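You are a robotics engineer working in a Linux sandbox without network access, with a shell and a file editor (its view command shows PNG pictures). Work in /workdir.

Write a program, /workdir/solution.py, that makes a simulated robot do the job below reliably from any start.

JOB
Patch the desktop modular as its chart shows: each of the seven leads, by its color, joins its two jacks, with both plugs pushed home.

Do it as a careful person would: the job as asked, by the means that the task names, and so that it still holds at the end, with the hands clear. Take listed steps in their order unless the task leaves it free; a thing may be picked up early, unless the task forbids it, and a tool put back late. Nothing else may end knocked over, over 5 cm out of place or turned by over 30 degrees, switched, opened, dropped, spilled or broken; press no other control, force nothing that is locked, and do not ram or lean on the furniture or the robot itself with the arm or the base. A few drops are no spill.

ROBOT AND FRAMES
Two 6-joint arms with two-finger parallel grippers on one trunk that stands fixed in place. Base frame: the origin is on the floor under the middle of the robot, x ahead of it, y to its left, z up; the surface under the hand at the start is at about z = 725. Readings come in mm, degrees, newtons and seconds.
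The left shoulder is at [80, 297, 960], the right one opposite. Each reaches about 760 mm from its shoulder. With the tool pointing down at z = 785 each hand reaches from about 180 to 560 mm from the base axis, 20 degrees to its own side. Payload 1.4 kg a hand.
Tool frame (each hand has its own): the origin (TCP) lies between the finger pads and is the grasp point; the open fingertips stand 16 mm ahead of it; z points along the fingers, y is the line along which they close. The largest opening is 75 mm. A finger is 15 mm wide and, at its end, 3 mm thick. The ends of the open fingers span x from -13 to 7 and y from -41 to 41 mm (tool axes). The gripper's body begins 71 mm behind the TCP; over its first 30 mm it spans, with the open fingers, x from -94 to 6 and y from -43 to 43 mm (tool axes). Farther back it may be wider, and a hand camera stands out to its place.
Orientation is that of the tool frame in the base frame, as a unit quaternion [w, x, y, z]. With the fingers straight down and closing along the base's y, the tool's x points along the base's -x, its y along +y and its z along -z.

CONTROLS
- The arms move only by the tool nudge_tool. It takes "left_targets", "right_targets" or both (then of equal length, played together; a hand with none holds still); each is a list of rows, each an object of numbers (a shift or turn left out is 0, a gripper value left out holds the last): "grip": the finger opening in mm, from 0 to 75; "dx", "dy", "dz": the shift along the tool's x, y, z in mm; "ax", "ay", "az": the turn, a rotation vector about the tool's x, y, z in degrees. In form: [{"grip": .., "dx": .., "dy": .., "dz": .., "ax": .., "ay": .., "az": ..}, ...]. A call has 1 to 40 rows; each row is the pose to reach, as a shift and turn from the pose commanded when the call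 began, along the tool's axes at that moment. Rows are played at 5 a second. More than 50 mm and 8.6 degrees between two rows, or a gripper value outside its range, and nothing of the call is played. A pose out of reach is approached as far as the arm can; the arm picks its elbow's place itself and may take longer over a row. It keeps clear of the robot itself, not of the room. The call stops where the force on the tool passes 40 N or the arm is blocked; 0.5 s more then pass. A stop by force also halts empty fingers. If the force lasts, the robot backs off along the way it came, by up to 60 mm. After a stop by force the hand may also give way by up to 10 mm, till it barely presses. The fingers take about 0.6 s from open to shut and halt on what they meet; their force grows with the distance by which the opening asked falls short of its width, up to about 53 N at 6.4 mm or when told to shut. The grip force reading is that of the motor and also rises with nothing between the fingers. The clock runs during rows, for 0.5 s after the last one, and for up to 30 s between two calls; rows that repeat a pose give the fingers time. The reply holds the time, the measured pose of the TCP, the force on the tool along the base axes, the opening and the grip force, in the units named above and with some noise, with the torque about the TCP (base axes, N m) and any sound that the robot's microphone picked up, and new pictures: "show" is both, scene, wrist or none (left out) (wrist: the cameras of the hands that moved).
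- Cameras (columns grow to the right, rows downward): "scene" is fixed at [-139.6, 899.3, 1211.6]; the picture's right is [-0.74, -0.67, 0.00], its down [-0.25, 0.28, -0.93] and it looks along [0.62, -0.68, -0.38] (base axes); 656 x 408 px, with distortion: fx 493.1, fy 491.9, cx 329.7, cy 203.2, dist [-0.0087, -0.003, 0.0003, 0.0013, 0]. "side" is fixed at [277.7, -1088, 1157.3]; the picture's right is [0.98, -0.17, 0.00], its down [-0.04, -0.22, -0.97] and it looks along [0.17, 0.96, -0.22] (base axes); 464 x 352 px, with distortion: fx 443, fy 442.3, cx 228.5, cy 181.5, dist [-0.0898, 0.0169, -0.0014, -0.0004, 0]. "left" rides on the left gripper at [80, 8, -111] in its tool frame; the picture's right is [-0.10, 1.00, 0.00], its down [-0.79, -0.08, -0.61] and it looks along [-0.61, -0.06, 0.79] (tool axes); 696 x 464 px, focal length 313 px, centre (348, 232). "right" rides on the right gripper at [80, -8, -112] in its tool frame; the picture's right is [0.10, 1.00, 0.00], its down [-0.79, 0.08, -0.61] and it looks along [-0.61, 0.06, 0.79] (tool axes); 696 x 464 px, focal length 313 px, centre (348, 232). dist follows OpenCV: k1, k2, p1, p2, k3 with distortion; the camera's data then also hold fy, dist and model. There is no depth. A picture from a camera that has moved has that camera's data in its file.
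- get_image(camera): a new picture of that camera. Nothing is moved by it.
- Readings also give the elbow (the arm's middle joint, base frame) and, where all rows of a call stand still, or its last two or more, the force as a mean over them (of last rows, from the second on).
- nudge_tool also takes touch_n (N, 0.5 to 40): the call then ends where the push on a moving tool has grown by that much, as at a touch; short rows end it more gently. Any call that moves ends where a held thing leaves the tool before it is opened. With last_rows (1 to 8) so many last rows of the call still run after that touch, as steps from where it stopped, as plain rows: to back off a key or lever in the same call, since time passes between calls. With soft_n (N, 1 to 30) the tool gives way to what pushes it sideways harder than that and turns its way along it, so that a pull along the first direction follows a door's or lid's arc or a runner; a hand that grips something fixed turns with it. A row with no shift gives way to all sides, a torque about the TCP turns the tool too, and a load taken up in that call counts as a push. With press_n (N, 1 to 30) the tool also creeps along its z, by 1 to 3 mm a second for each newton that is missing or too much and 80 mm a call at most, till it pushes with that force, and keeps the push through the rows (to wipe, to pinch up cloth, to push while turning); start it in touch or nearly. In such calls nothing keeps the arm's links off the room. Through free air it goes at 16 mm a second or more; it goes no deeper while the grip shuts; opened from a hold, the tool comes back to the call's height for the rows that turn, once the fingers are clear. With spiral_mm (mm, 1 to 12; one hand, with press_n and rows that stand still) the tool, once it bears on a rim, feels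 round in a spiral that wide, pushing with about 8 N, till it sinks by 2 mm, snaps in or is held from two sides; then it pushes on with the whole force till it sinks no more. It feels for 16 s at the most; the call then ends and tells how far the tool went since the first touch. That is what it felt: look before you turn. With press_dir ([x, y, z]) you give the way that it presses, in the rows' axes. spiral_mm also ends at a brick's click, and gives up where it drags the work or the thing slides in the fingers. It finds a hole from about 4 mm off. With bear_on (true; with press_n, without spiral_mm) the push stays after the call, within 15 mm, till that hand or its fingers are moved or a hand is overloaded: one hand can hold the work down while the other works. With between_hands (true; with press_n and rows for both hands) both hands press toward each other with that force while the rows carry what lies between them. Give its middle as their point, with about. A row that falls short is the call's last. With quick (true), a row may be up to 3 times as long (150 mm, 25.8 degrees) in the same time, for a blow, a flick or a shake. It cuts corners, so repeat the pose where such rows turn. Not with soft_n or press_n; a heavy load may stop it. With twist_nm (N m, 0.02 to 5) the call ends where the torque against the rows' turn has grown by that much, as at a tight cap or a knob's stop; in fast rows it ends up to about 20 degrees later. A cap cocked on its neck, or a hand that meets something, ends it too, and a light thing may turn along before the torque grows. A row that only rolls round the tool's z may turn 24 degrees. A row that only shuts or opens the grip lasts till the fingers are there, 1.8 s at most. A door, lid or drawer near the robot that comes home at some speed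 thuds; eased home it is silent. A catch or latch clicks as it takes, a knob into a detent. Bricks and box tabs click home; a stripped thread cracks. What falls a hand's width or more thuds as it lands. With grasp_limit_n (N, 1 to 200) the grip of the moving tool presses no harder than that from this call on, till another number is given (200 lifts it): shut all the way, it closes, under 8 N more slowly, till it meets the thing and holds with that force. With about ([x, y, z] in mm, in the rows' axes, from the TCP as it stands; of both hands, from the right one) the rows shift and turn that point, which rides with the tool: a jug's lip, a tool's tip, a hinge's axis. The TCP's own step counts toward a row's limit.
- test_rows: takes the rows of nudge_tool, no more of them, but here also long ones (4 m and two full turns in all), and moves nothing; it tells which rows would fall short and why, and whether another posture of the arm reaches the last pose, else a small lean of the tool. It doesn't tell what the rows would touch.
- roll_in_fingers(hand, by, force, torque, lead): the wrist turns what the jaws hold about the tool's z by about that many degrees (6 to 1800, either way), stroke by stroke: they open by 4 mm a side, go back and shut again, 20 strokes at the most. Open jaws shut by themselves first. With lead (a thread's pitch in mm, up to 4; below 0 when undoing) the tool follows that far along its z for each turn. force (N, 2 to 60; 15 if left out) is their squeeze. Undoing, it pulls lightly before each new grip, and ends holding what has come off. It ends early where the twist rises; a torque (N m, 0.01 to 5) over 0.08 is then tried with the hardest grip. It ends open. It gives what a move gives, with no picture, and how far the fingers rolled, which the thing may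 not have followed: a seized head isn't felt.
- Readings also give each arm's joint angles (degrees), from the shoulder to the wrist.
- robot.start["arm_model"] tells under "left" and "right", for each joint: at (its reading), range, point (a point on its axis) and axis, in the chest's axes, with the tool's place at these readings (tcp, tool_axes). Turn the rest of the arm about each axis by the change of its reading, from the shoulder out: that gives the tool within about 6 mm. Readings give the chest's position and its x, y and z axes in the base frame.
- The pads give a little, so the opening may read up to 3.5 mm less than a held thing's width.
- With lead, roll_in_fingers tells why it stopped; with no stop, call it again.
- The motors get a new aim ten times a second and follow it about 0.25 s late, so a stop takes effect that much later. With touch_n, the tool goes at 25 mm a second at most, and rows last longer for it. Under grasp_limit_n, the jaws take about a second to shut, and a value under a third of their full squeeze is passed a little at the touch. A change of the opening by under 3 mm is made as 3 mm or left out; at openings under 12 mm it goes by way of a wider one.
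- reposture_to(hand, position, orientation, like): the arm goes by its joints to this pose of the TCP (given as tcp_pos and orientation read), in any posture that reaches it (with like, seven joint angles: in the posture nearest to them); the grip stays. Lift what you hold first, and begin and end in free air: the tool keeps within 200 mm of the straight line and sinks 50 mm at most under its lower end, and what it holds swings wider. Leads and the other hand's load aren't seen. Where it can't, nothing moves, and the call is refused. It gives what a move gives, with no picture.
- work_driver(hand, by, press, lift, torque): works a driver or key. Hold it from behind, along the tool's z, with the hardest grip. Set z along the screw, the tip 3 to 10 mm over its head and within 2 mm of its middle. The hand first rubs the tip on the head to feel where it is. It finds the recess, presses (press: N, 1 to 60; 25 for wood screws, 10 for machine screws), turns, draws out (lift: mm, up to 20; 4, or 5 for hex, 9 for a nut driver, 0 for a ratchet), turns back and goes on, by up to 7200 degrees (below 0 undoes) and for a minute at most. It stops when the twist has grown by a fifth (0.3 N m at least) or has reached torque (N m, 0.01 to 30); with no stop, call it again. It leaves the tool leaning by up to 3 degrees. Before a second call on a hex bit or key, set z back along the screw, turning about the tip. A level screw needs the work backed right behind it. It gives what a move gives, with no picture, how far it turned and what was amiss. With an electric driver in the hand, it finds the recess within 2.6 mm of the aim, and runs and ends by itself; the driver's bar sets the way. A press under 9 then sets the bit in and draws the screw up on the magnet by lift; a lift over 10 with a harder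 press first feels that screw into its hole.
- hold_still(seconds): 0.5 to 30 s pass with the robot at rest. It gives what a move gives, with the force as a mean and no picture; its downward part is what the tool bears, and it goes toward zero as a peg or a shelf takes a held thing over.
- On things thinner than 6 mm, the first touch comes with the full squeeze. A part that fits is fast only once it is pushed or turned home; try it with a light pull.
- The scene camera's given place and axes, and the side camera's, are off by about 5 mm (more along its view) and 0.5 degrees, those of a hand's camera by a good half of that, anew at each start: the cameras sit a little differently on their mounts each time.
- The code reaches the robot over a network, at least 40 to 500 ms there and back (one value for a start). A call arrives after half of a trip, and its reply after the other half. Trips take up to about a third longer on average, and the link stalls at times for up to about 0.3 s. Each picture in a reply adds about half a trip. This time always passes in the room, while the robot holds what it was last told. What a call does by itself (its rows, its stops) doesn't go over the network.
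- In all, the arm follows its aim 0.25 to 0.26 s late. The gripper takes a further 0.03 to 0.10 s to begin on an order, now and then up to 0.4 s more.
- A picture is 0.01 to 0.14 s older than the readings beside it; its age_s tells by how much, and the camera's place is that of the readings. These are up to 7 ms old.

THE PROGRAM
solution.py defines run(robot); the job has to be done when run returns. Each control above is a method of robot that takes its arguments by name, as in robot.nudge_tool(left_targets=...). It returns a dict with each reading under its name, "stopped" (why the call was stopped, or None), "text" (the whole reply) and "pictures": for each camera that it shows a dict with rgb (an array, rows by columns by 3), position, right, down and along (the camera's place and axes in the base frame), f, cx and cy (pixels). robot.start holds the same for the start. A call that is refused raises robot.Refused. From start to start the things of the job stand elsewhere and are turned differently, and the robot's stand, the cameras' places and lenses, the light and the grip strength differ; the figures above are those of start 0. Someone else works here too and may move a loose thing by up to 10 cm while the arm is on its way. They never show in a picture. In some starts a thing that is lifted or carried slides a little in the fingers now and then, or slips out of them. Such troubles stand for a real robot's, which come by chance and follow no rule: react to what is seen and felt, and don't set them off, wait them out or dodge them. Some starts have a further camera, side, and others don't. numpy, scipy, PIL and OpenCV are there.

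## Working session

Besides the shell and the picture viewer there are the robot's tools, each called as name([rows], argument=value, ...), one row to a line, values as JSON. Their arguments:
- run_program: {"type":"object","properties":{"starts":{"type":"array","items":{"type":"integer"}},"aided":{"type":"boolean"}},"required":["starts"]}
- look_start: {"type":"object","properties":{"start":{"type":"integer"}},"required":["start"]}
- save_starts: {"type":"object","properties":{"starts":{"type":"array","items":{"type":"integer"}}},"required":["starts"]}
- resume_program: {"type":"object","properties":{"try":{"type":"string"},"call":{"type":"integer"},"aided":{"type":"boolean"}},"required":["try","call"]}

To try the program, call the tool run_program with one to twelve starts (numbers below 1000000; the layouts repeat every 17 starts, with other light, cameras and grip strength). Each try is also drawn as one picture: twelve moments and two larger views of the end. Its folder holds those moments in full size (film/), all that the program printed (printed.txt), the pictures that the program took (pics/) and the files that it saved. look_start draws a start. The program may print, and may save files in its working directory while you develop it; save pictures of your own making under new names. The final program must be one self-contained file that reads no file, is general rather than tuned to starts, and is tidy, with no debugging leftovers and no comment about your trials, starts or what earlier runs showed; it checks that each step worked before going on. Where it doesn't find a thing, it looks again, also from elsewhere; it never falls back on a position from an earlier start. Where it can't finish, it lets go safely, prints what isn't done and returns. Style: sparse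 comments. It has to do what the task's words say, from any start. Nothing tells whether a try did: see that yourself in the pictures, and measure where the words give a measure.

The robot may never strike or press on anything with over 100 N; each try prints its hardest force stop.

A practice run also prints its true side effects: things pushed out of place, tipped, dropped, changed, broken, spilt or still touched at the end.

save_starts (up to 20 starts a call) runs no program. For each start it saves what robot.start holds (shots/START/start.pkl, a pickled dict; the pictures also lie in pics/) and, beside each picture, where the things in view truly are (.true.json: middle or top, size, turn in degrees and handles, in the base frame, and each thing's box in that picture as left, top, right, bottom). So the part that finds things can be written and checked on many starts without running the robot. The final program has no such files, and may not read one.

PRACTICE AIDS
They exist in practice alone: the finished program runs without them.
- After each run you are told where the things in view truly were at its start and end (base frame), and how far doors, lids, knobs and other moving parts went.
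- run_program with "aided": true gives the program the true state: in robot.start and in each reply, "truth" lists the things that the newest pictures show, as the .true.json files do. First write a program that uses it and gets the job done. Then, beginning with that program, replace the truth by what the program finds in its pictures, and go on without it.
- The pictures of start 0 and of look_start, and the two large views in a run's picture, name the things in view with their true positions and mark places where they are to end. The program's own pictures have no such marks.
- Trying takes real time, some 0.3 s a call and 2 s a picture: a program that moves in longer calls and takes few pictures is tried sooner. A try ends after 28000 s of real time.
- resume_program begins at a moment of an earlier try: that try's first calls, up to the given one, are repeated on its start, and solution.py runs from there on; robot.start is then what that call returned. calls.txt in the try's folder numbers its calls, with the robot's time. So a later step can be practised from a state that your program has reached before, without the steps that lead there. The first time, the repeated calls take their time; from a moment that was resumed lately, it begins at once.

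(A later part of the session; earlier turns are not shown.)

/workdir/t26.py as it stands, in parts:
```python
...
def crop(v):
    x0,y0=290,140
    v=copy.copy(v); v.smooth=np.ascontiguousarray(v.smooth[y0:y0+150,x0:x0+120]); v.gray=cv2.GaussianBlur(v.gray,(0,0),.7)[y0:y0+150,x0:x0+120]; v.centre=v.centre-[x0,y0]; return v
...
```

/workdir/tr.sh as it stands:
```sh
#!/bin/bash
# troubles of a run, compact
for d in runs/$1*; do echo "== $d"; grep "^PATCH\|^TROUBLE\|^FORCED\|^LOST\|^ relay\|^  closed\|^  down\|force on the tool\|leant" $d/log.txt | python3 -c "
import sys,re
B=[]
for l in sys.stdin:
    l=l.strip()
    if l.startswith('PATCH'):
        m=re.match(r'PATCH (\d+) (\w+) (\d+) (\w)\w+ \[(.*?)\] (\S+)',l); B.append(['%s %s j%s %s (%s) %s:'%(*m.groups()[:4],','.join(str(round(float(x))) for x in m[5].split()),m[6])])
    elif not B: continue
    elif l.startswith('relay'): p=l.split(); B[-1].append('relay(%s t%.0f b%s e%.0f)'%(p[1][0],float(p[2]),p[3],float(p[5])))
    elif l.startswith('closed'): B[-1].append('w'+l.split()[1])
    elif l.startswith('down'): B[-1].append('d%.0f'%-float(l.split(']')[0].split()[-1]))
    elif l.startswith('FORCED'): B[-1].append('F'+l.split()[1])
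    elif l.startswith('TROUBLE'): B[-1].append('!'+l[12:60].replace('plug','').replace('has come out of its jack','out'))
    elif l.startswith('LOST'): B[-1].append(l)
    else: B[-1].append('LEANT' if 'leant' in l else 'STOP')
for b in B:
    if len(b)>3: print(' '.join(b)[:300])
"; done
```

```bash
cd /workdir && cp -r src src_031 && ./mk.sh && grep -n "log(\|#D\| Q(" solution.py; wc solution.py; cat mk.sh; ./tr.sh 031 | head -80
```

```text
541:    shading = relative_slopes(np.log(view.smooth + 15), 0.04)
 1604  9681 79483 solution.py
#!/bin/bash
# usage: mk.sh [experiment.py]
cd /workdir
python3 - "$@" <<'P'
import sys,glob
parts=[open(f).read().strip('\n') for f in sorted(glob.glob('src/*.py'))]
if len(sys.argv)>1: parts+=[open('dbg.py').read(),open(sys.argv[1]).read()]
s='\n\n\n'.join(parts)+'\n'
if len(sys.argv)==1: s=''.join(l for l in s.splitlines(True) if not l.rstrip().endswith('#D'))
compile(s,'solution.py','exec')
open('solution.py','w').write(s)
P
== runs/031_start232
732 purple j5 l (-127,-208,-37) -1: d-2 w12.2 FDROP LOST 0.0 !purple  out
1111 white j17 r (-140,-323,-31) -62: d-3 w12.5 FDROP LOST 0.0 !white  out
1156 white j17 r (-56,-213,-47) -36: d-1 w12.5 FDROP LOST 0.0 !white  out
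1200 white j17 r (-34,-229,-48) -33: relay(r t41 b33 e11) FFAIL relay(r t41 b22 e5) FFAIL relay(r t35 b60 e23) d1 w0.0 d-1 w1.7
1367 yellow j13 l (-142,-357,-35) 0: relay(r t35 b22 e26) FFAIL relay(r t35 b33 e24) FFAIL relay(r t35 b60 e9) d-3 w2.0
== runs/031_start238
439 green j12 l (-83,214,-42) -1: d-1 w12.4 FDROP LOST 0.0 !green  out
487 green j12 l (-60,33,-48) -11: d-1 w12.6 FDROP LOST 0.0 !green  out
532 green j12 l (-49,30,-48) -13: relay(l t35 b22 e17) FFAIL relay(l t35 b33 e28) FFAIL relay(l t35 b60 e39) d0 w1.9
755 blue j3 l (-73,287,-41) -1: d-2 w12.4 FDROP LOST 0.0 !blue  out
802 blue j3 l (-28,129,-48) -4: relay(l t41 b33 e10) FFAIL relay(l t41 b22 e0) FFAIL relay(l t35 b60 e18) d1 w2.4
1417 yellow j13 l (-131,-359,-34) 1: relay(r t35 b22 e46) FFAIL relay(r t35 b33 e43) FFAIL relay(r t35 b60 e37) d-2 w1.9
== runs/031_start240
535 green j2 l (-65,320,-35) 62: d-2 w12.5 FDROP LOST 0.0 !green  out
855 purple j5 l (-121,-141,-35) 3: d-3 w12.5 FDROP LOST 0.0 !purple  out
1016 purple j16 r (-116,-183,-48) -42: d-1 w12.5 FDROP LOST 0.0 !purple  out
1066 purple j16 r (-76,-188,-48) -44: relay(r t35 b22 e33) FFAIL relay(r t35 b33 e35) FFAIL relay(r t35 b60 e31) d0 w1.6
1406 yellow j13 l (-133,-289,-33) 2: d13 d-2 w12.5
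1516 yellow j1 l (-140,-319,-33) -69: d7 d-3 w12.5
== runs/031_start280
544 green j2 l (-86,300,-34) 58: d-3 w12.6 FDROP LOST 0.0 !green  out
595 green j2 l (-40,133,-48) 27: d-5 w12.9 !green  out
682 green j2 l (-108,250,-39) 37: relay(l t35 b22 e40) FFAIL relay(l t35 b33 e38) FFAIL relay(l t35 b60 e31) d-4 w2.2
747 green j2 l (-84,211,-39) 19: d-3 w12.6 FDROP LOST 0.0 !green  out
1259 white j17 l (-72,-263,-31) -34: d-2 w12.6 FDROP LOST 0.0 !white  out
1618 green j2 l (-38,126,-48) 11: d-2 w12.6 !green  out
== runs/031_start281
580 blue j3 l (-102,329,-41) 0: d-3 w12.3 FDROP LOST 0.0 !blue  out
1072 white j17 r (-77,-309,-38) -52: d-1 w12.3 FDROP LOST 0.0 !white  out
1118 white j17 r (-58,-216,-39) -42: d-1 w12.4 FDROP LOST 0.0 !white  out
1164 white j17 r (-42,-230,-42) -44: relay(r t41 b22 e12) d-0 w12.4
1294 yellow j13 r (-78,-343,-34) 1: relay(r t35 b22 e29) d-2 w12.4
== runs/031_start283
180 orange j9 l (-94,191,-34) 62: d-2 w12.4 FDROP LOST 0.0 !orange  out
869 purple j16 r (-131,-252,-41) -55: d-2 w12.4 FDROP LOST 0.0 !purple  out
916 purple j16 l (-126,-246,-35) -76: d-3 w12.4 FDROP LOST 0.0 !purple  out
975 purple j16 l (-119,-240,-45) -65: relay(l t35 b22 e61) d-1 w12.4
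1324 yellow j13 l (-141,-356,-38) 0: relay(r t35 b22 e27) d-1 w12.4
```

run_program(starts=[51000,68001,85002,170003,340004,510005,680006,850007,34008,17009,255010,425011])

```text
start 51000: the program ran to its end; ended at 1654 s after 955 calls; force stops 0; side effects: none; picture: runs/032_start51000/film.png
truly, at the start (base frame, mm): red synth lead middle [333.0, 568.0, 740.0]; red synth plug middle [457.0, 582.0, 744.0], turned -92.0 degrees; red synth plug middle [456.0, 545.0, 744.0], turned -92.0 degrees; orange synth lead middle [326.0, 346.0, 740.0]; orange synth plug middle [450.0, 360.0, 744.0], turned -92.0 degrees; orange synth plug middle [449.0, 324.0, 744.0], turned -92.0 degrees; yellow synth lead middle [338.0, -194.0, 740.0]; yellow synth plug middle [462.0, -176.0, 744.0], turned -90.0 degrees; yellow synth plug middle [462.0, -213.0, 744.0], turned -90.0 degrees; green synth lead middle [328.0, 420.0, 740.0]; green synth plug middle [452.0, 434.0, 744.0], turned -92.0 degrees; green synth plug middle [451.0, 397.0, 744.0], turned -92.0 degrees; blue synth lead middle [330.0, 493.0, 740.0]; blue synth plug middle [455.0, 508.0, 744.0], turned -92.0 degrees; blue synth plug middle [453.0, 471.0, 744.0], turned -92.0 degrees; purple synth lead middle [338.0, -46.0, 740.0]
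truly, at the end (base frame, mm): red synth lead middle [435.0, 325.0, 761.0]; red synth plug middle [547.0, 277.0, 759.0], turned -85.0 degrees; red synth plug middle [537.0, 391.0, 801.0], turned -84.0 degrees; orange synth lead middle [444.0, 244.0, 741.0]; orange synth plug middle [538.0, 373.0, 759.0], turned -84.0 degrees; orange synth plug middle [560.0, 134.0, 759.0], turned -85.0 degrees; yellow synth lead middle [441.0, 247.0, 773.0]; yellow synth plug middle [556.0, 182.0, 759.0], turned -85.0 degrees; yellow synth plug middle [541.0, 343.0, 801.0], turned -85.0 degrees; green synth lead middle [429.0, 259.0, 755.0]; green synth plug middle [546.0, 295.0, 801.0], turned -85.0 degrees; green synth plug middle [552.0, 229.0, 759.0], turned -85.0 degrees; blue synth lead middle [462.0, 165.0, 753.0]; blue synth plug middle [565.0, 86.0, 759.0], turned -85.0 degrees; blue synth plug middle [550.0, 247.0, 801.0], turned -85.0 degrees; purple synth lead middle [445.0, 90.0, 756.0]

start 68001: the program ran to its end; ended at 1428 s after 851 calls; force stops 0; side effects: none; picture: runs/032_start68001/film.png
truly, at the start (base frame, mm): red synth lead middle [269.0, 583.0, 740.0]; red synth plug middle [393.0, 602.0, 744.0], turned -90.0 degrees; red synth plug middle [393.0, 565.0, 744.0], turned -90.0 degrees; orange synth lead middle [268.0, 361.0, 740.0]; orange synth plug middle [392.0, 380.0, 744.0], turned -90.0 degrees; orange synth plug middle [392.0, 343.0, 744.0], turned -90.0 degrees; yellow synth lead middle [288.0, -194.0, 740.0]; yellow synth plug middle [412.0, -176.0, 744.0], turned -90.0 degrees; yellow synth plug middle [412.0, -212.0, 744.0], turned -90.0 degrees; green synth lead middle [268.0, 435.0, 740.0]; green synth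 plug middle [392.0, 454.0, 744.0], turned -90.0 degrees; green synth plug middle [392.0, 417.0, 744.0], turned -90.0 degrees; blue synth lead middle [269.0, 509.0, 740.0]; blue synth plug middle [393.0, 528.0, 744.0], turned -90.0 degrees; blue synth plug middle [393.0, 491.0, 744.0], turned -90.0 degrees; purple synth lead middle [288.0, -46.0, 740.0]
truly, at the end (base frame, mm): red synth lead middle [416.0, 359.0, 761.0]; red synth plug middle [513.0, 280.0, 759.0], turned -99.0 degrees; red synth plug middle [530.0, 393.0, 801.0], turned -98.0 degrees; orange synth lead middle [405.0, 272.0, 742.0]; orange synth plug middle [527.0, 375.0, 759.0], turned -98.0 degrees; orange synth plug middle [492.0, 138.0, 759.0], turned -99.0 degrees; yellow synth lead middle [407.0, 278.0, 771.0]; yellow synth plug middle [499.0, 185.0, 759.0], turned -98.0 degrees; yellow synth plug middle [522.0, 346.0, 801.0], turned -98.0 degrees; green synth lead middle [393.0, 284.0, 755.0]; green synth plug middle [516.0, 298.0, 801.0], turned -98.0 degrees; green synth plug middle [506.0, 233.0, 759.0], turned -98.0 degrees; blue synth lead middle [403.0, 192.0, 753.0]; blue synth plug middle [485.0, 90.0, 759.0], turned -99.0 degrees; blue synth plug middle [509.0, 250.0, 801.0], turned -98.0 degrees; purple synth lead middle [370.0, 124.0, 756.0]

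start 85002: the program ran to its end; ended at 1729 s after 863 calls; force stops 0; side effects: none; picture: runs/032_start85002/film.png
truly, at the start (base frame, mm): red synth lead middle [328.0, 579.0, 740.0]; red synth plug middle [453.0, 591.0, 744.0], turned -93.0 degrees; red synth plug middle [451.0, 554.0, 744.0], turned -93.0 degrees; orange synth lead middle [317.0, 357.0, 740.0]; orange synth plug middle [442.0, 370.0, 744.0], turned -93.0 degrees; orange synth plug middle [440.0, 333.0, 744.0], turned -93.0 degrees; yellow synth lead middle [325.0, -189.0, 740.0]; yellow synth plug middle [448.0, -164.0, 744.0], turned -87.0 degrees; yellow synth plug middle [449.0, -201.0, 744.0], turned -87.0 degrees; green synth lead middle [320.0, 431.0, 740.0]; green synth plug middle [445.0, 443.0, 744.0], turned -93.0 degrees; green synth plug middle [443.0, 407.0, 744.0], turned -93.0 degrees; blue synth lead middle [324.0, 505.0, 740.0]; blue synth plug middle [449.0, 518.0, 744.0], turned -93.0 degrees; blue synth plug middle [447.0, 481.0, 744.0], turned -93.0 degrees; purple synth lead middle [318.0, -41.0, 740.0]
truly, at the end (base frame, mm): red synth lead middle [424.0, 270.0, 755.0]; red synth plug middle [535.0, 220.0, 759.0], turned -84.0 degrees; red synth plug middle [522.0, 333.0, 801.0], turned -83.0 degrees; orange synth lead middle [453.0, 188.0, 746.0]; orange synth plug middle [551.0, 77.0, 759.0], turned -84.0 degrees; orange synth plug middle [523.0, 315.0, 759.0], turned -83.0 degrees; yellow synth lead middle [432.0, 194.0, 768.0]; yellow synth plug middle [545.0, 125.0, 759.0], turned -84.0 degrees; yellow synth plug middle [528.0, 286.0, 801.0], turned -84.0 degrees; green synth lead middle [417.0, 198.0, 755.0]; green synth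 plug middle [533.0, 238.0, 801.0], turned -84.0 degrees; green synth plug middle [539.0, 172.0, 759.0], turned -84.0 degrees; blue synth lead middle [452.0, 108.0, 752.0]; blue synth plug middle [556.0, 29.0, 759.0], turned -84.0 degrees; blue synth plug middle [538.0, 190.0, 801.0], turned -83.0 degrees; purple synth lead middle [435.0, 34.0, 758.0]

start 170003: the program ran to its end; ended at 1583 s after 835 calls; force stops 1, the hardest at 40 N; side effects: none; picture: runs/032_start170003/film.png
truly, at the start (base frame, mm): red synth lead middle [270.0, 649.0, 740.0]; red synth plug middle [393.0, 673.0, 744.0], turned -87.0 degrees; red synth plug middle [395.0, 636.0, 744.0], turned -87.0 degrees; orange synth lead middle [281.0, 427.0, 740.0]; orange synth plug middle [404.0, 452.0, 744.0], turned -87.0 degrees; orange synth plug middle [406.0, 415.0, 744.0], turned -87.0 degrees; yellow synth lead middle [281.0, -85.0, 740.0]; yellow synth plug middle [405.0, -62.0, 744.0], turned -88.0 degrees; yellow synth plug middle [406.0, -99.0, 744.0], turned -88.0 degrees; green synth lead middle [277.0, 501.0, 740.0]; green synth plug middle [400.0, 525.0, 744.0], turned -87.0 degrees; green synth plug middle [402.0, 489.0, 744.0], turned -87.0 degrees; blue synth lead middle [274.0, 575.0, 740.0]; blue synth plug middle [397.0, 600.0, 744.0], turned -87.0 degrees; blue synth plug middle [398.0, 563.0, 744.0], turned -87.0 degrees; purple synth lead middle [276.0, 63.0, 740.0]
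truly, at the end (base frame, mm): red synth lead middle [378.0, 409.0, 761.0]; red synth plug middle [487.0, 353.0, 759.0], turned -88.0 degrees; red synth plug middle [484.0, 467.0, 801.0], turned -88.0 degrees; orange synth lead middle [383.0, 326.0, 741.0]; orange synth plug middle [485.0, 449.0, 759.0], turned -88.0 degrees; orange synth plug middle [492.0, 210.0, 759.0], turned -89.0 degrees; yellow synth lead middle [383.0, 332.0, 773.0]; yellow synth plug middle [490.0, 257.0, 759.0], turned -88.0 degrees; yellow synth plug middle [486.0, 419.0, 801.0], turned -88.0 degrees; green synth lead middle [368.0, 340.0, 755.0]; green synth plug middle [487.0, 371.0, 801.0], turned -88.0 degrees; green synth plug middle [489.0, 305.0, 759.0], turned -88.0 degrees; blue synth lead middle [394.0, 247.0, 754.0]; blue synth plug middle [493.0, 162.0, 759.0], turned -89.0 degrees; blue synth plug middle [487.0, 323.0, 801.0], turned -88.0 degrees; purple synth lead middle [374.0, 173.0, 756.0]

start 340004: the program ran to its end; ended at 1370 s after 802 calls; force stops 0; side effects: none; picture: runs/032_start340004/film.png
truly, at the start (base frame, mm): red synth lead middle [281.0, 563.0, 740.0]; red synth plug middle [405.0, 577.0, 744.0], turned -92.0 degrees; red synth plug middle [403.0, 540.0, 744.0], turned -92.0 degrees; orange synth lead middle [271.0, 341.0, 740.0]; orange synth plug middle [396.0, 355.0, 744.0], turned -92.0 degrees; orange synth plug middle [395.0, 318.0, 744.0], turned -92.0 degrees; yellow synth lead middle [282.0, -196.0, 740.0]; yellow synth plug middle [406.0, -179.0, 744.0], turned -91.0 degrees; yellow synth plug middle [405.0, -216.0, 744.0], turned -91.0 degrees; green synth lead middle [274.0, 415.0, 740.0]; green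 synth plug middle [399.0, 429.0, 744.0], turned -92.0 degrees; green synth plug middle [397.0, 392.0, 744.0], turned -92.0 degrees; blue synth lead middle [278.0, 489.0, 740.0]; blue synth plug middle [402.0, 503.0, 744.0], turned -92.0 degrees; blue synth plug middle [400.0, 466.0, 744.0], turned -92.0 degrees; purple synth lead middle [284.0, -48.0, 740.0]
truly, at the end (base frame, mm): red synth lead middle [415.0, 336.0, 761.0]; red synth plug middle [518.0, 266.0, 759.0], turned -93.0 degrees; red synth plug middle [524.0, 380.0, 801.0], turned -93.0 degrees; orange synth lead middle [412.0, 247.0, 742.0]; orange synth plug middle [524.0, 362.0, 759.0], turned -93.0 degrees; orange synth plug middle [512.0, 122.0, 759.0], turned -93.0 degrees; yellow synth lead middle [410.0, 252.0, 773.0]; yellow synth plug middle [514.0, 170.0, 759.0], turned -93.0 degrees; yellow synth plug middle [522.0, 332.0, 801.0], turned -93.0 degrees; green synth lead middle [399.0, 263.0, 755.0]; green synth plug middle [520.0, 284.0, 801.0], turned -93.0 degrees; green synth plug middle [516.0, 218.0, 759.0], turned -93.0 degrees; blue synth lead middle [418.0, 167.0, 754.0]; blue synth plug middle [510.0, 74.0, 759.0], turned -93.0 degrees; blue synth plug middle [517.0, 236.0, 801.0], turned -93.0 degrees; purple synth lead middle [392.0, 96.0, 756.0]

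start 510005: the program ran to its end; ended at 1395 s after 866 calls; force stops 0; side effects: none; picture: runs/032_start510005/film.png
truly, at the start (base frame, mm): red synth lead middle [266.0, 531.0, 740.0]; red synth plug middle [389.0, 552.0, 744.0], turned -88.0 degrees; red synth plug middle [390.0, 515.0, 744.0], turned -89.0 degrees; orange synth lead middle [271.0, 309.0, 740.0]; orange synth plug middle [395.0, 330.0, 744.0], turned -88.0 degrees; orange synth plug middle [396.0, 293.0, 744.0], turned -89.0 degrees; yellow synth lead middle [275.0, -246.0, 740.0]; yellow synth plug middle [399.0, -229.0, 744.0], turned -91.0 degrees; yellow synth plug middle [399.0, -266.0, 744.0], turned -91.0 degrees; green synth lead middle [269.0, 382.0, 740.0]; green synth plug middle [393.0, 404.0, 744.0], turned -88.0 degrees; green synth plug middle [394.0, 367.0, 744.0], turned -89.0 degrees; blue synth lead middle [268.0, 456.0, 740.0]; blue synth plug middle [391.0, 478.0, 744.0], turned -88.0 degrees; blue synth plug middle [392.0, 441.0, 744.0], turned -89.0 degrees; purple synth lead middle [277.0, -98.0, 740.0]
truly, at the end (base frame, mm): red synth lead middle [380.0, 232.0, 755.0]; red synth plug middle [488.0, 178.0, 759.0], turned -87.0 degrees; red synth plug middle [481.0, 291.0, 801.0], turned -87.0 degrees; orange synth lead middle [402.0, 149.0, 747.0]; orange synth plug middle [495.0, 34.0, 759.0], turned -87.0 degrees; orange synth plug middle [482.0, 273.0, 759.0], turned -86.0 degrees; yellow synth lead middle [382.0, 154.0, 769.0]; yellow synth plug middle [493.0, 82.0, 759.0], turned -87.0 degrees; yellow synth plug middle [484.0, 243.0, 801.0], turned -87.0 degrees; green synth lead middle [376.0, 163.0, 756.0]; green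 synth plug middle [491.0, 130.0, 759.0], turned -87.0 degrees; green synth plug middle [487.0, 195.0, 801.0], turned -87.0 degrees; blue synth lead middle [399.0, 70.0, 752.0]; blue synth plug middle [499.0, -14.0, 759.0], turned -87.0 degrees; blue synth plug middle [490.0, 147.0, 801.0], turned -86.0 degrees; purple synth lead middle [379.0, -6.0, 756.0]

start 680006: the program ran to its end; ended at 1497 s after 863 calls; force stops 0; side effects: none; picture: runs/032_start680006/film.png
truly, at the start (base frame, mm): red synth lead middle [329.0, 609.0, 740.0]; red synth plug middle [454.0, 622.0, 744.0], turned -92.0 degrees; red synth plug middle [452.0, 585.0, 744.0], turned -93.0 degrees; orange synth lead middle [319.0, 387.0, 740.0]; orange synth plug middle [444.0, 400.0, 744.0], turned -92.0 degrees; orange synth plug middle [442.0, 363.0, 744.0], turned -93.0 degrees; yellow synth lead middle [322.0, -142.0, 740.0]; yellow synth plug middle [447.0, -128.0, 744.0], turned -92.0 degrees; yellow synth plug middle [445.0, -165.0, 744.0], turned -92.0 degrees; green synth lead middle [322.0, 461.0, 740.0]; green synth plug middle [447.0, 474.0, 744.0], turned -92.0 degrees; green synth plug middle [446.0, 437.0, 744.0], turned -93.0 degrees; blue synth lead middle [326.0, 535.0, 740.0]; blue synth plug middle [450.0, 548.0, 744.0], turned -92.0 degrees; blue synth plug middle [449.0, 511.0, 744.0], turned -93.0 degrees; purple synth lead middle [328.0, 6.0, 740.0]
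truly, at the end (base frame, mm): red synth lead middle [427.0, 364.0, 761.0]; red synth plug middle [538.0, 313.0, 759.0], turned -86.0 degrees; red synth plug middle [529.0, 427.0, 801.0], turned -85.0 degrees; orange synth lead middle [435.0, 281.0, 741.0]; orange synth plug middle [530.0, 409.0, 759.0], turned -85.0 degrees; orange synth plug middle [549.0, 170.0, 759.0], turned -86.0 degrees; yellow synth lead middle [433.0, 287.0, 771.0]; yellow synth plug middle [546.0, 218.0, 759.0], turned -85.0 degrees; yellow synth plug middle [533.0, 379.0, 801.0], turned -85.0 degrees; green synth lead middle [419.0, 296.0, 755.0]; green synth plug middle [537.0, 331.0, 801.0], turned -85.0 degrees; green synth plug middle [542.0, 266.0, 759.0], turned -85.0 degrees; blue synth lead middle [451.0, 203.0, 753.0]; blue synth plug middle [553.0, 122.0, 759.0], turned -86.0 degrees; blue synth plug middle [540.0, 283.0, 801.0], turned -85.0 degrees; purple synth lead middle [434.0, 128.0, 756.0]

start 850007: the program ran to its end; ended at 1470 s after 853 calls; force stops 0; side effects: none; picture: runs/032_start850007/film.png
truly, at the start (base frame, mm): red synth lead middle [274.0, 465.0, 740.0]; red synth plug middle [398.0, 481.0, 744.0], turned -91.0 degrees; red synth plug middle [397.0, 444.0, 744.0], turned -91.0 degrees; orange synth lead middle [270.0, 243.0, 740.0]; orange synth plug middle [394.0, 259.0, 744.0], turned -91.0 degrees; orange synth plug middle [394.0, 223.0, 744.0], turned -91.0 degrees; yellow synth lead middle [288.0, -294.0, 740.0]; yellow synth plug middle [412.0, -276.0, 744.0], turned -90.0 degrees; yellow synth plug middle [412.0, -313.0, 744.0], turned -90.0 degrees; green synth lead middle [271.0, 317.0, 740.0]; green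 synth plug middle [396.0, 333.0, 744.0], turned -91.0 degrees; green synth plug middle [395.0, 296.0, 744.0], turned -91.0 degrees; blue synth lead middle [273.0, 391.0, 740.0]; blue synth plug middle [397.0, 408.0, 744.0], turned -91.0 degrees; blue synth plug middle [396.0, 370.0, 744.0], turned -91.0 degrees; purple synth lead middle [288.0, -146.0, 740.0]
truly, at the end (base frame, mm): red synth lead middle [378.0, 219.0, 760.0]; red synth plug middle [484.0, 157.0, 759.0], turned -90.0 degrees; red synth plug middle [485.0, 271.0, 801.0], turned -90.0 degrees; orange synth lead middle [379.0, 133.0, 741.0]; orange synth plug middle [485.0, 253.0, 759.0], turned -90.0 degrees; orange synth plug middle [484.0, 13.0, 759.0], turned -91.0 degrees; yellow synth lead middle [375.0, 138.0, 772.0]; yellow synth plug middle [483.0, 61.0, 759.0], turned -90.0 degrees; yellow synth plug middle [484.0, 223.0, 801.0], turned -90.0 degrees; green synth lead middle [364.0, 148.0, 755.0]; green synth plug middle [483.0, 175.0, 801.0], turned -90.0 degrees; green synth plug middle [484.0, 109.0, 759.0], turned -90.0 degrees; blue synth lead middle [388.0, 54.0, 754.0]; blue synth plug middle [483.0, -35.0, 759.0], turned -91.0 degrees; blue synth plug middle [484.0, 127.0, 801.0], turned -90.0 degrees; purple synth lead middle [365.0, -19.0, 756.0]

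start 34008: the program ran to its end; ended at 1646 s after 883 calls; force stops 0; side effects: none; picture: runs/032_start34008/film.png
truly, at the start (base frame, mm): red synth lead middle [337.0, 668.0, 740.0]; red synth plug middle [461.0, 680.0, 744.0], turned -93.0 degrees; red synth plug middle [459.0, 643.0, 744.0], turned -93.0 degrees; orange synth lead middle [325.0, 446.0, 740.0]; orange synth plug middle [450.0, 458.0, 744.0], turned -93.0 degrees; orange synth plug middle [448.0, 421.0, 744.0], turned -93.0 degrees; yellow synth lead middle [336.0, -81.0, 740.0]; yellow synth plug middle [459.0, -60.0, 744.0], turned -89.0 degrees; yellow synth plug middle [460.0, -97.0, 744.0], turned -89.0 degrees; green synth lead middle [329.0, 520.0, 740.0]; green synth plug middle [454.0, 532.0, 744.0], turned -93.0 degrees; green synth plug middle [452.0, 495.0, 744.0], turned -93.0 degrees; blue synth lead middle [333.0, 593.0, 740.0]; blue synth plug middle [457.0, 606.0, 744.0], turned -93.0 degrees; blue synth plug middle [455.0, 569.0, 744.0], turned -93.0 degrees; purple synth lead middle [333.0, 67.0, 740.0]
truly, at the end (base frame, mm): red synth lead middle [430.0, 385.0, 757.0]; red synth plug middle [535.0, 320.0, 759.0], turned -91.0 degrees; red synth plug middle [537.0, 434.0, 801.0], turned -91.0 degrees; orange synth lead middle [450.0, 298.0, 745.0]; orange synth plug middle [532.0, 176.0, 759.0], turned -92.0 degrees; orange synth plug middle [536.0, 416.0, 759.0], turned -91.0 degrees; yellow synth lead middle [429.0, 305.0, 768.0]; yellow synth plug middle [533.0, 224.0, 759.0], turned -91.0 degrees; yellow synth plug middle [536.0, 386.0, 801.0], turned -91.0 degrees; green synth lead middle [415.0, 313.0, 755.0]; green synth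 plug middle [535.0, 338.0, 801.0], turned -91.0 degrees; green synth plug middle [534.0, 272.0, 759.0], turned -91.0 degrees; blue synth lead middle [439.0, 219.0, 751.0]; blue synth plug middle [531.0, 128.0, 759.0], turned -92.0 degrees; blue synth plug middle [534.0, 290.0, 801.0], turned -91.0 degrees; purple synth lead middle [413.0, 148.0, 757.0]

start 17009: the program ran to its end; ended at 1410 s after 850 calls; force stops 0; side effects: none; picture: runs/032_start17009/film.png
truly, at the start (base frame, mm): red synth lead middle [285.0, 529.0, 740.0]; red synth plug middle [408.0, 550.0, 744.0], turned -89.0 degrees; red synth plug middle [409.0, 513.0, 744.0], turned -89.0 degrees; orange synth lead middle [288.0, 307.0, 740.0]; orange synth plug middle [412.0, 328.0, 744.0], turned -89.0 degrees; orange synth plug middle [413.0, 291.0, 744.0], turned -89.0 degrees; yellow synth lead middle [279.0, -253.0, 740.0]; yellow synth plug middle [403.0, -232.0, 744.0], turned -89.0 degrees; yellow synth plug middle [404.0, -269.0, 744.0], turned -89.0 degrees; green synth lead middle [287.0, 381.0, 740.0]; green synth plug middle [411.0, 402.0, 744.0], turned -89.0 degrees; green synth plug middle [411.0, 365.0, 744.0], turned -89.0 degrees; blue synth lead middle [286.0, 455.0, 740.0]; blue synth plug middle [409.0, 476.0, 744.0], turned -89.0 degrees; blue synth plug middle [410.0, 439.0, 744.0], turned -89.0 degrees; purple synth lead middle [276.0, -105.0, 740.0]
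truly, at the end (base frame, mm): red synth lead middle [393.0, 260.0, 759.0]; red synth plug middle [496.0, 193.0, 759.0], turned -93.0 degrees; red synth plug middle [501.0, 306.0, 801.0], turned -93.0 degrees; orange synth lead middle [410.0, 173.0, 746.0]; orange synth plug middle [489.0, 49.0, 759.0], turned -93.0 degrees; orange synth plug middle [500.0, 288.0, 759.0], turned -92.0 degrees; yellow synth lead middle [388.0, 180.0, 770.0]; yellow synth plug middle [491.0, 97.0, 759.0], turned -93.0 degrees; yellow synth plug middle [499.0, 258.0, 801.0], turned -93.0 degrees; green synth lead middle [376.0, 190.0, 756.0]; green synth plug middle [497.0, 210.0, 801.0], turned -93.0 degrees; green synth plug middle [493.0, 145.0, 759.0], turned -93.0 degrees; blue synth lead middle [397.0, 94.0, 752.0]; blue synth plug middle [487.0, 1.0, 759.0], turned -93.0 degrees; blue synth plug middle [494.0, 162.0, 801.0], turned -92.0 degrees; purple synth lead middle [369.0, 22.0, 756.0]

start 255010: the program ran to its end; ended at 1413 s after 874 calls; force stops 0; side effects: none; picture: runs/032_start255010/film.png
truly, at the start (base frame, mm): red synth lead middle [270.0, 611.0, 740.0]; red synth plug middle [393.0, 634.0, 744.0], turned -88.0 degrees; red synth plug middle [394.0, 597.0, 744.0], turned -88.0 degrees; orange synth lead middle [277.0, 389.0, 740.0]; orange synth plug middle [400.0, 412.0, 744.0], turned -88.0 degrees; orange synth plug middle [401.0, 375.0, 744.0], turned -88.0 degrees; yellow synth lead middle [280.0, -133.0, 740.0]; yellow synth plug middle [404.0, -115.0, 744.0], turned -90.0 degrees; yellow synth plug middle [403.0, -152.0, 744.0], turned -90.0 degrees; green synth lead middle [274.0, 463.0, 740.0]; green synth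 plug middle [398.0, 486.0, 744.0], turned -88.0 degrees; green synth plug middle [399.0, 449.0, 744.0], turned -88.0 degrees; blue synth lead middle [272.0, 537.0, 740.0]; blue synth plug middle [395.0, 560.0, 744.0], turned -88.0 degrees; blue synth plug middle [396.0, 523.0, 744.0], turned -88.0 degrees; purple synth lead middle [281.0, 15.0, 740.0]
truly, at the end (base frame, mm): red synth lead middle [379.0, 333.0, 757.0]; red synth plug middle [483.0, 266.0, 759.0], turned -92.0 degrees; red synth plug middle [486.0, 380.0, 801.0], turned -92.0 degrees; orange synth lead middle [397.0, 247.0, 746.0]; orange synth plug middle [478.0, 122.0, 759.0], turned -92.0 degrees; orange synth plug middle [486.0, 362.0, 759.0], turned -91.0 degrees; yellow synth lead middle [378.0, 254.0, 768.0]; yellow synth plug middle [480.0, 170.0, 759.0], turned -92.0 degrees; yellow synth plug middle [485.0, 332.0, 801.0], turned -92.0 degrees; green synth lead middle [363.0, 260.0, 755.0]; green synth plug middle [483.0, 284.0, 801.0], turned -92.0 degrees; green synth plug middle [481.0, 218.0, 759.0], turned -92.0 degrees; blue synth lead middle [385.0, 167.0, 753.0]; blue synth plug middle [476.0, 74.0, 759.0], turned -92.0 degrees; blue synth plug middle [482.0, 236.0, 801.0], turned -92.0 degrees; purple synth lead middle [359.0, 94.0, 756.0]

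start 425011: the program ran to its end; ended at 1330 s after 854 calls; force stops 0; side effects: none; picture: runs/032_start425011/film.png
truly, at the start (base frame, mm): red synth lead middle [282.0, 520.0, 740.0]; red synth plug middle [406.0, 538.0, 744.0], turned -90.0 degrees; red synth plug middle [406.0, 501.0, 744.0], turned -90.0 degrees; orange synth lead middle [281.0, 298.0, 740.0]; orange synth plug middle [405.0, 315.0, 744.0], turned -90.0 degrees; orange synth plug middle [405.0, 279.0, 744.0], turned -90.0 degrees; yellow synth lead middle [274.0, -243.0, 740.0]; yellow synth plug middle [398.0, -226.0, 744.0], turned -91.0 degrees; yellow synth plug middle [398.0, -263.0, 744.0], turned -91.0 degrees; green synth lead middle [281.0, 372.0, 740.0]; green synth plug middle [405.0, 389.0, 744.0], turned -90.0 degrees; green synth plug middle [405.0, 353.0, 744.0], turned -90.0 degrees; blue synth lead middle [282.0, 446.0, 740.0]; blue synth plug middle [406.0, 464.0, 744.0], turned -90.0 degrees; blue synth plug middle [406.0, 427.0, 744.0], turned -90.0 degrees; purple synth lead middle [276.0, -95.0, 740.0]
truly, at the end (base frame, mm): red synth lead middle [393.0, 274.0, 761.0]; red synth plug middle [504.0, 223.0, 759.0], turned -86.0 degrees; red synth plug middle [495.0, 336.0, 801.0], turned -86.0 degrees; orange synth lead middle [401.0, 191.0, 741.0]; orange synth plug middle [498.0, 318.0, 759.0], turned -86.0 degrees; orange synth plug middle [514.0, 79.0, 759.0], turned -86.0 degrees; yellow synth lead middle [398.0, 196.0, 771.0]; yellow synth plug middle [511.0, 127.0, 759.0], turned -86.0 degrees; yellow synth plug middle [499.0, 289.0, 801.0], turned -86.0 degrees; green synth lead middle [386.0, 206.0, 755.0]; green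 synth plug middle [503.0, 241.0, 801.0], turned -86.0 degrees; green synth plug middle [508.0, 175.0, 759.0], turned -86.0 degrees; blue synth lead middle [417.0, 113.0, 753.0]; blue synth plug middle [518.0, 31.0, 759.0], turned -86.0 degrees; blue synth plug middle [506.0, 193.0, 801.0], turned -86.0 degrees; purple synth lead middle [399.0, 39.0, 756.0]
```

```bash
cd /workdir; for d in runs/032_*; do echo "== $d: $(wc -c < $d/printed.txt) bytes: $(head -c 300 $d/printed.txt)"; done; ls runs/032_start51000; ls runs/032_start51000/film; ls runs/032_start51000/pics | tail -20
```

```text
== runs/032_start170003: 0 bytes: 
== runs/032_start17009: 0 bytes: 
== runs/032_start255010: 0 bytes: 
== runs/032_start340004: 0 bytes: 
== runs/032_start34008: 0 bytes: 
== runs/032_start425011: 0 bytes: 
== runs/032_start51000: 0 bytes: 
== runs/032_start510005: 0 bytes: 
== runs/032_start680006: 0 bytes: 
== runs/032_start68001: 0 bytes: 
== runs/032_start850007: 0 bytes: 
== runs/032_start85002: 0 bytes: 
calls.txt
film
film.png
pics
printed.txt
solution.py
00_0s.png
01_57s.png
02_111s.png
03_163s.png
04_256s.png
05_398s.png
06_606s.png
07_791s.png
08_979s.png
09_1143s.png
10_1407s.png
11_1654s.png
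908_left.json
908_left.png
923_left.json
923_left.png
927_left.json
927_left.png
947_left.json
947_left.png
950_right.json
950_right.png
953_left.json
953_left.png
967_left.json
967_left.png
973_left.json
973_left.png
986_left.json
986_left.png
990_left.json
990_left.png
```

View /workdir/runs/032_start51000/film.png

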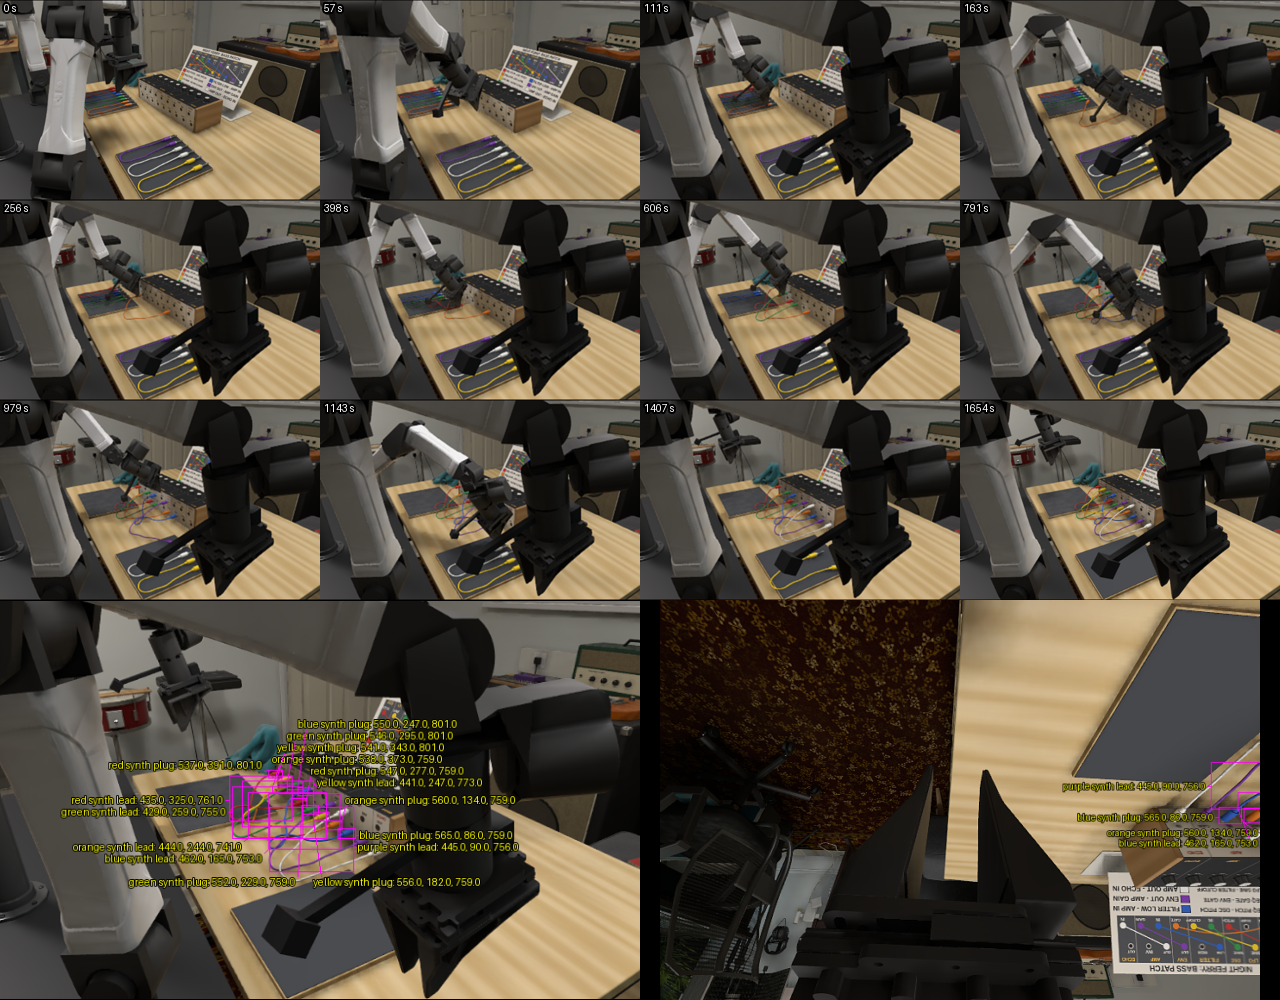

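```bash
cd /workdir && cat > mont32.py <<'E'
import sys,glob,os,numpy as np
from PIL import Image, ImageDraw
def last(d,n=4):
    fs=sorted(glob.glob(d+'/pics/*.png'),key=lambda f:int(os.path.basename(f).split('_')[0]))
    return fs[-n:]
d=sys.argv[1]
ims=[Image.open(f).rotate(180) for f in last(d)]
W=Image.new('RGB',(1392,928))
for i,im in enumerate(ims): W.paste(im,((i%2)*696,(i//2)*464))
W.save('m.png')
E
python3 mont32.py runs/032_start51000; tail -5 runs/032_start51000/calls.txt | cut -c1-200
```

```text
951 1646.8 s nudge_tool
952 1647.0 s get_image
953 1650.0 s nudge_tool
954 1650.3 s get_image
955 1654.0 s nudge_tool
```

View /workdir/m.png

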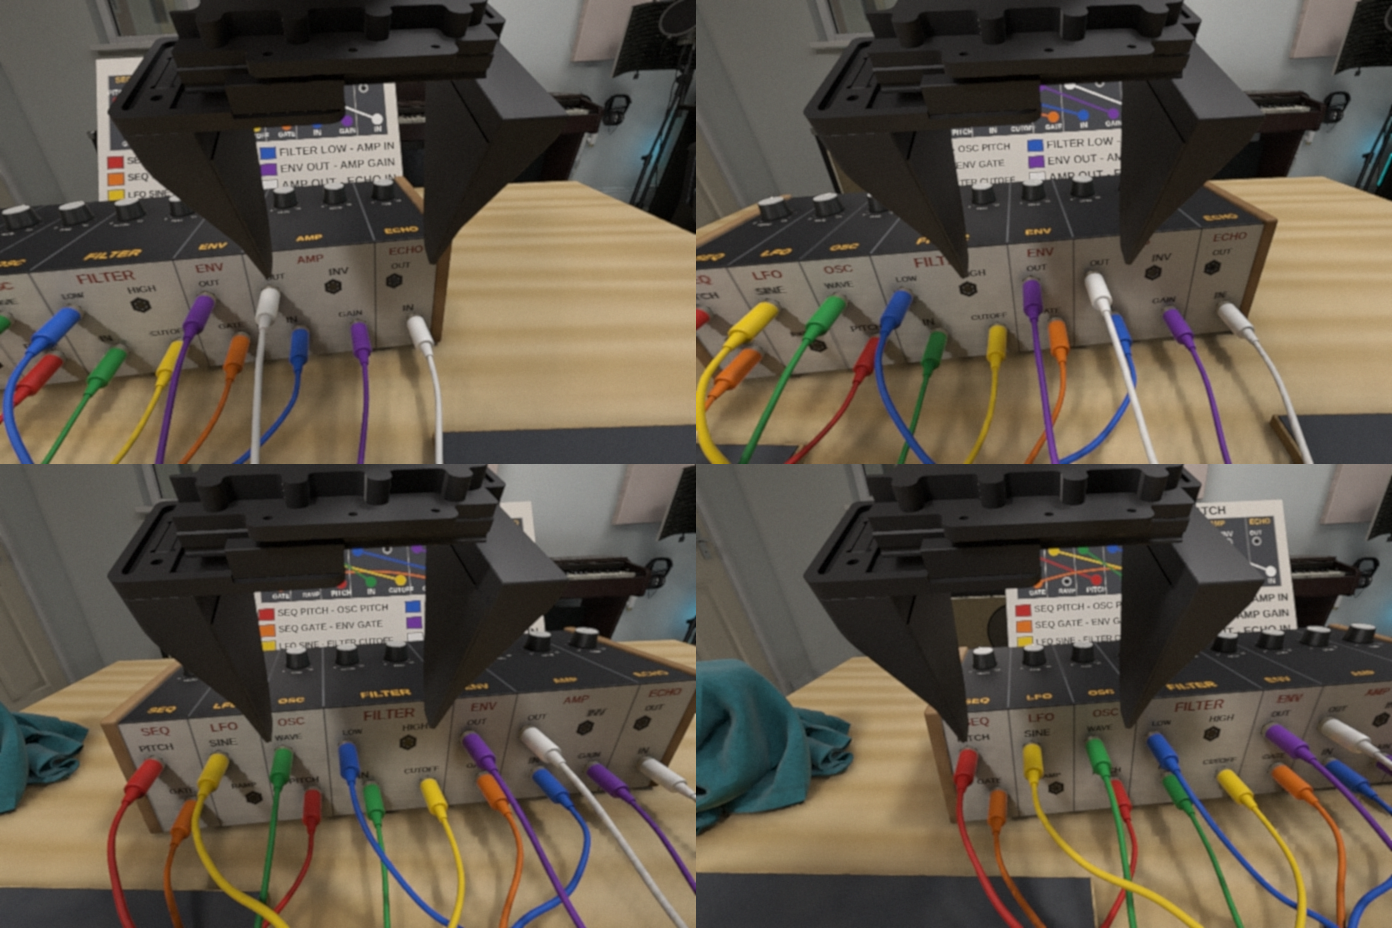

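```bash
cd /workdir && cat > mont33.py <<'E'
import sys,glob,os,numpy as np
from PIL import Image, ImageDraw
def last(d,n=4):
    fs=sorted(glob.glob(d+'/pics/*.png'),key=lambda f:int(os.path.basename(f).split('_')[0]))
    return fs[-n:]
out=sys.argv[1]; run=sys.argv[2]; S=sys.argv[3:]
W=Image.new('RGB',(1392,190*len(S)))
for r,s in enumerate(S):
    fs=last(f'runs/{run}_start{s}')
    for c,f in enumerate((fs[2],fs[1])):
        W.paste(Image.open(f).rotate(180).crop((0,220,696,410)),(c*696,r*190))
    ImageDraw.Draw(W).text((4,r*190+2),s,fill=(255,255,0))
W.save(out)
E
python3 mont33.py m1.png 032 68001 85002 170003 340004 510005 680006; python3 mont33.py m2.png 032 850007 34008 17009 255010 425011
```

```text
(no output)
```

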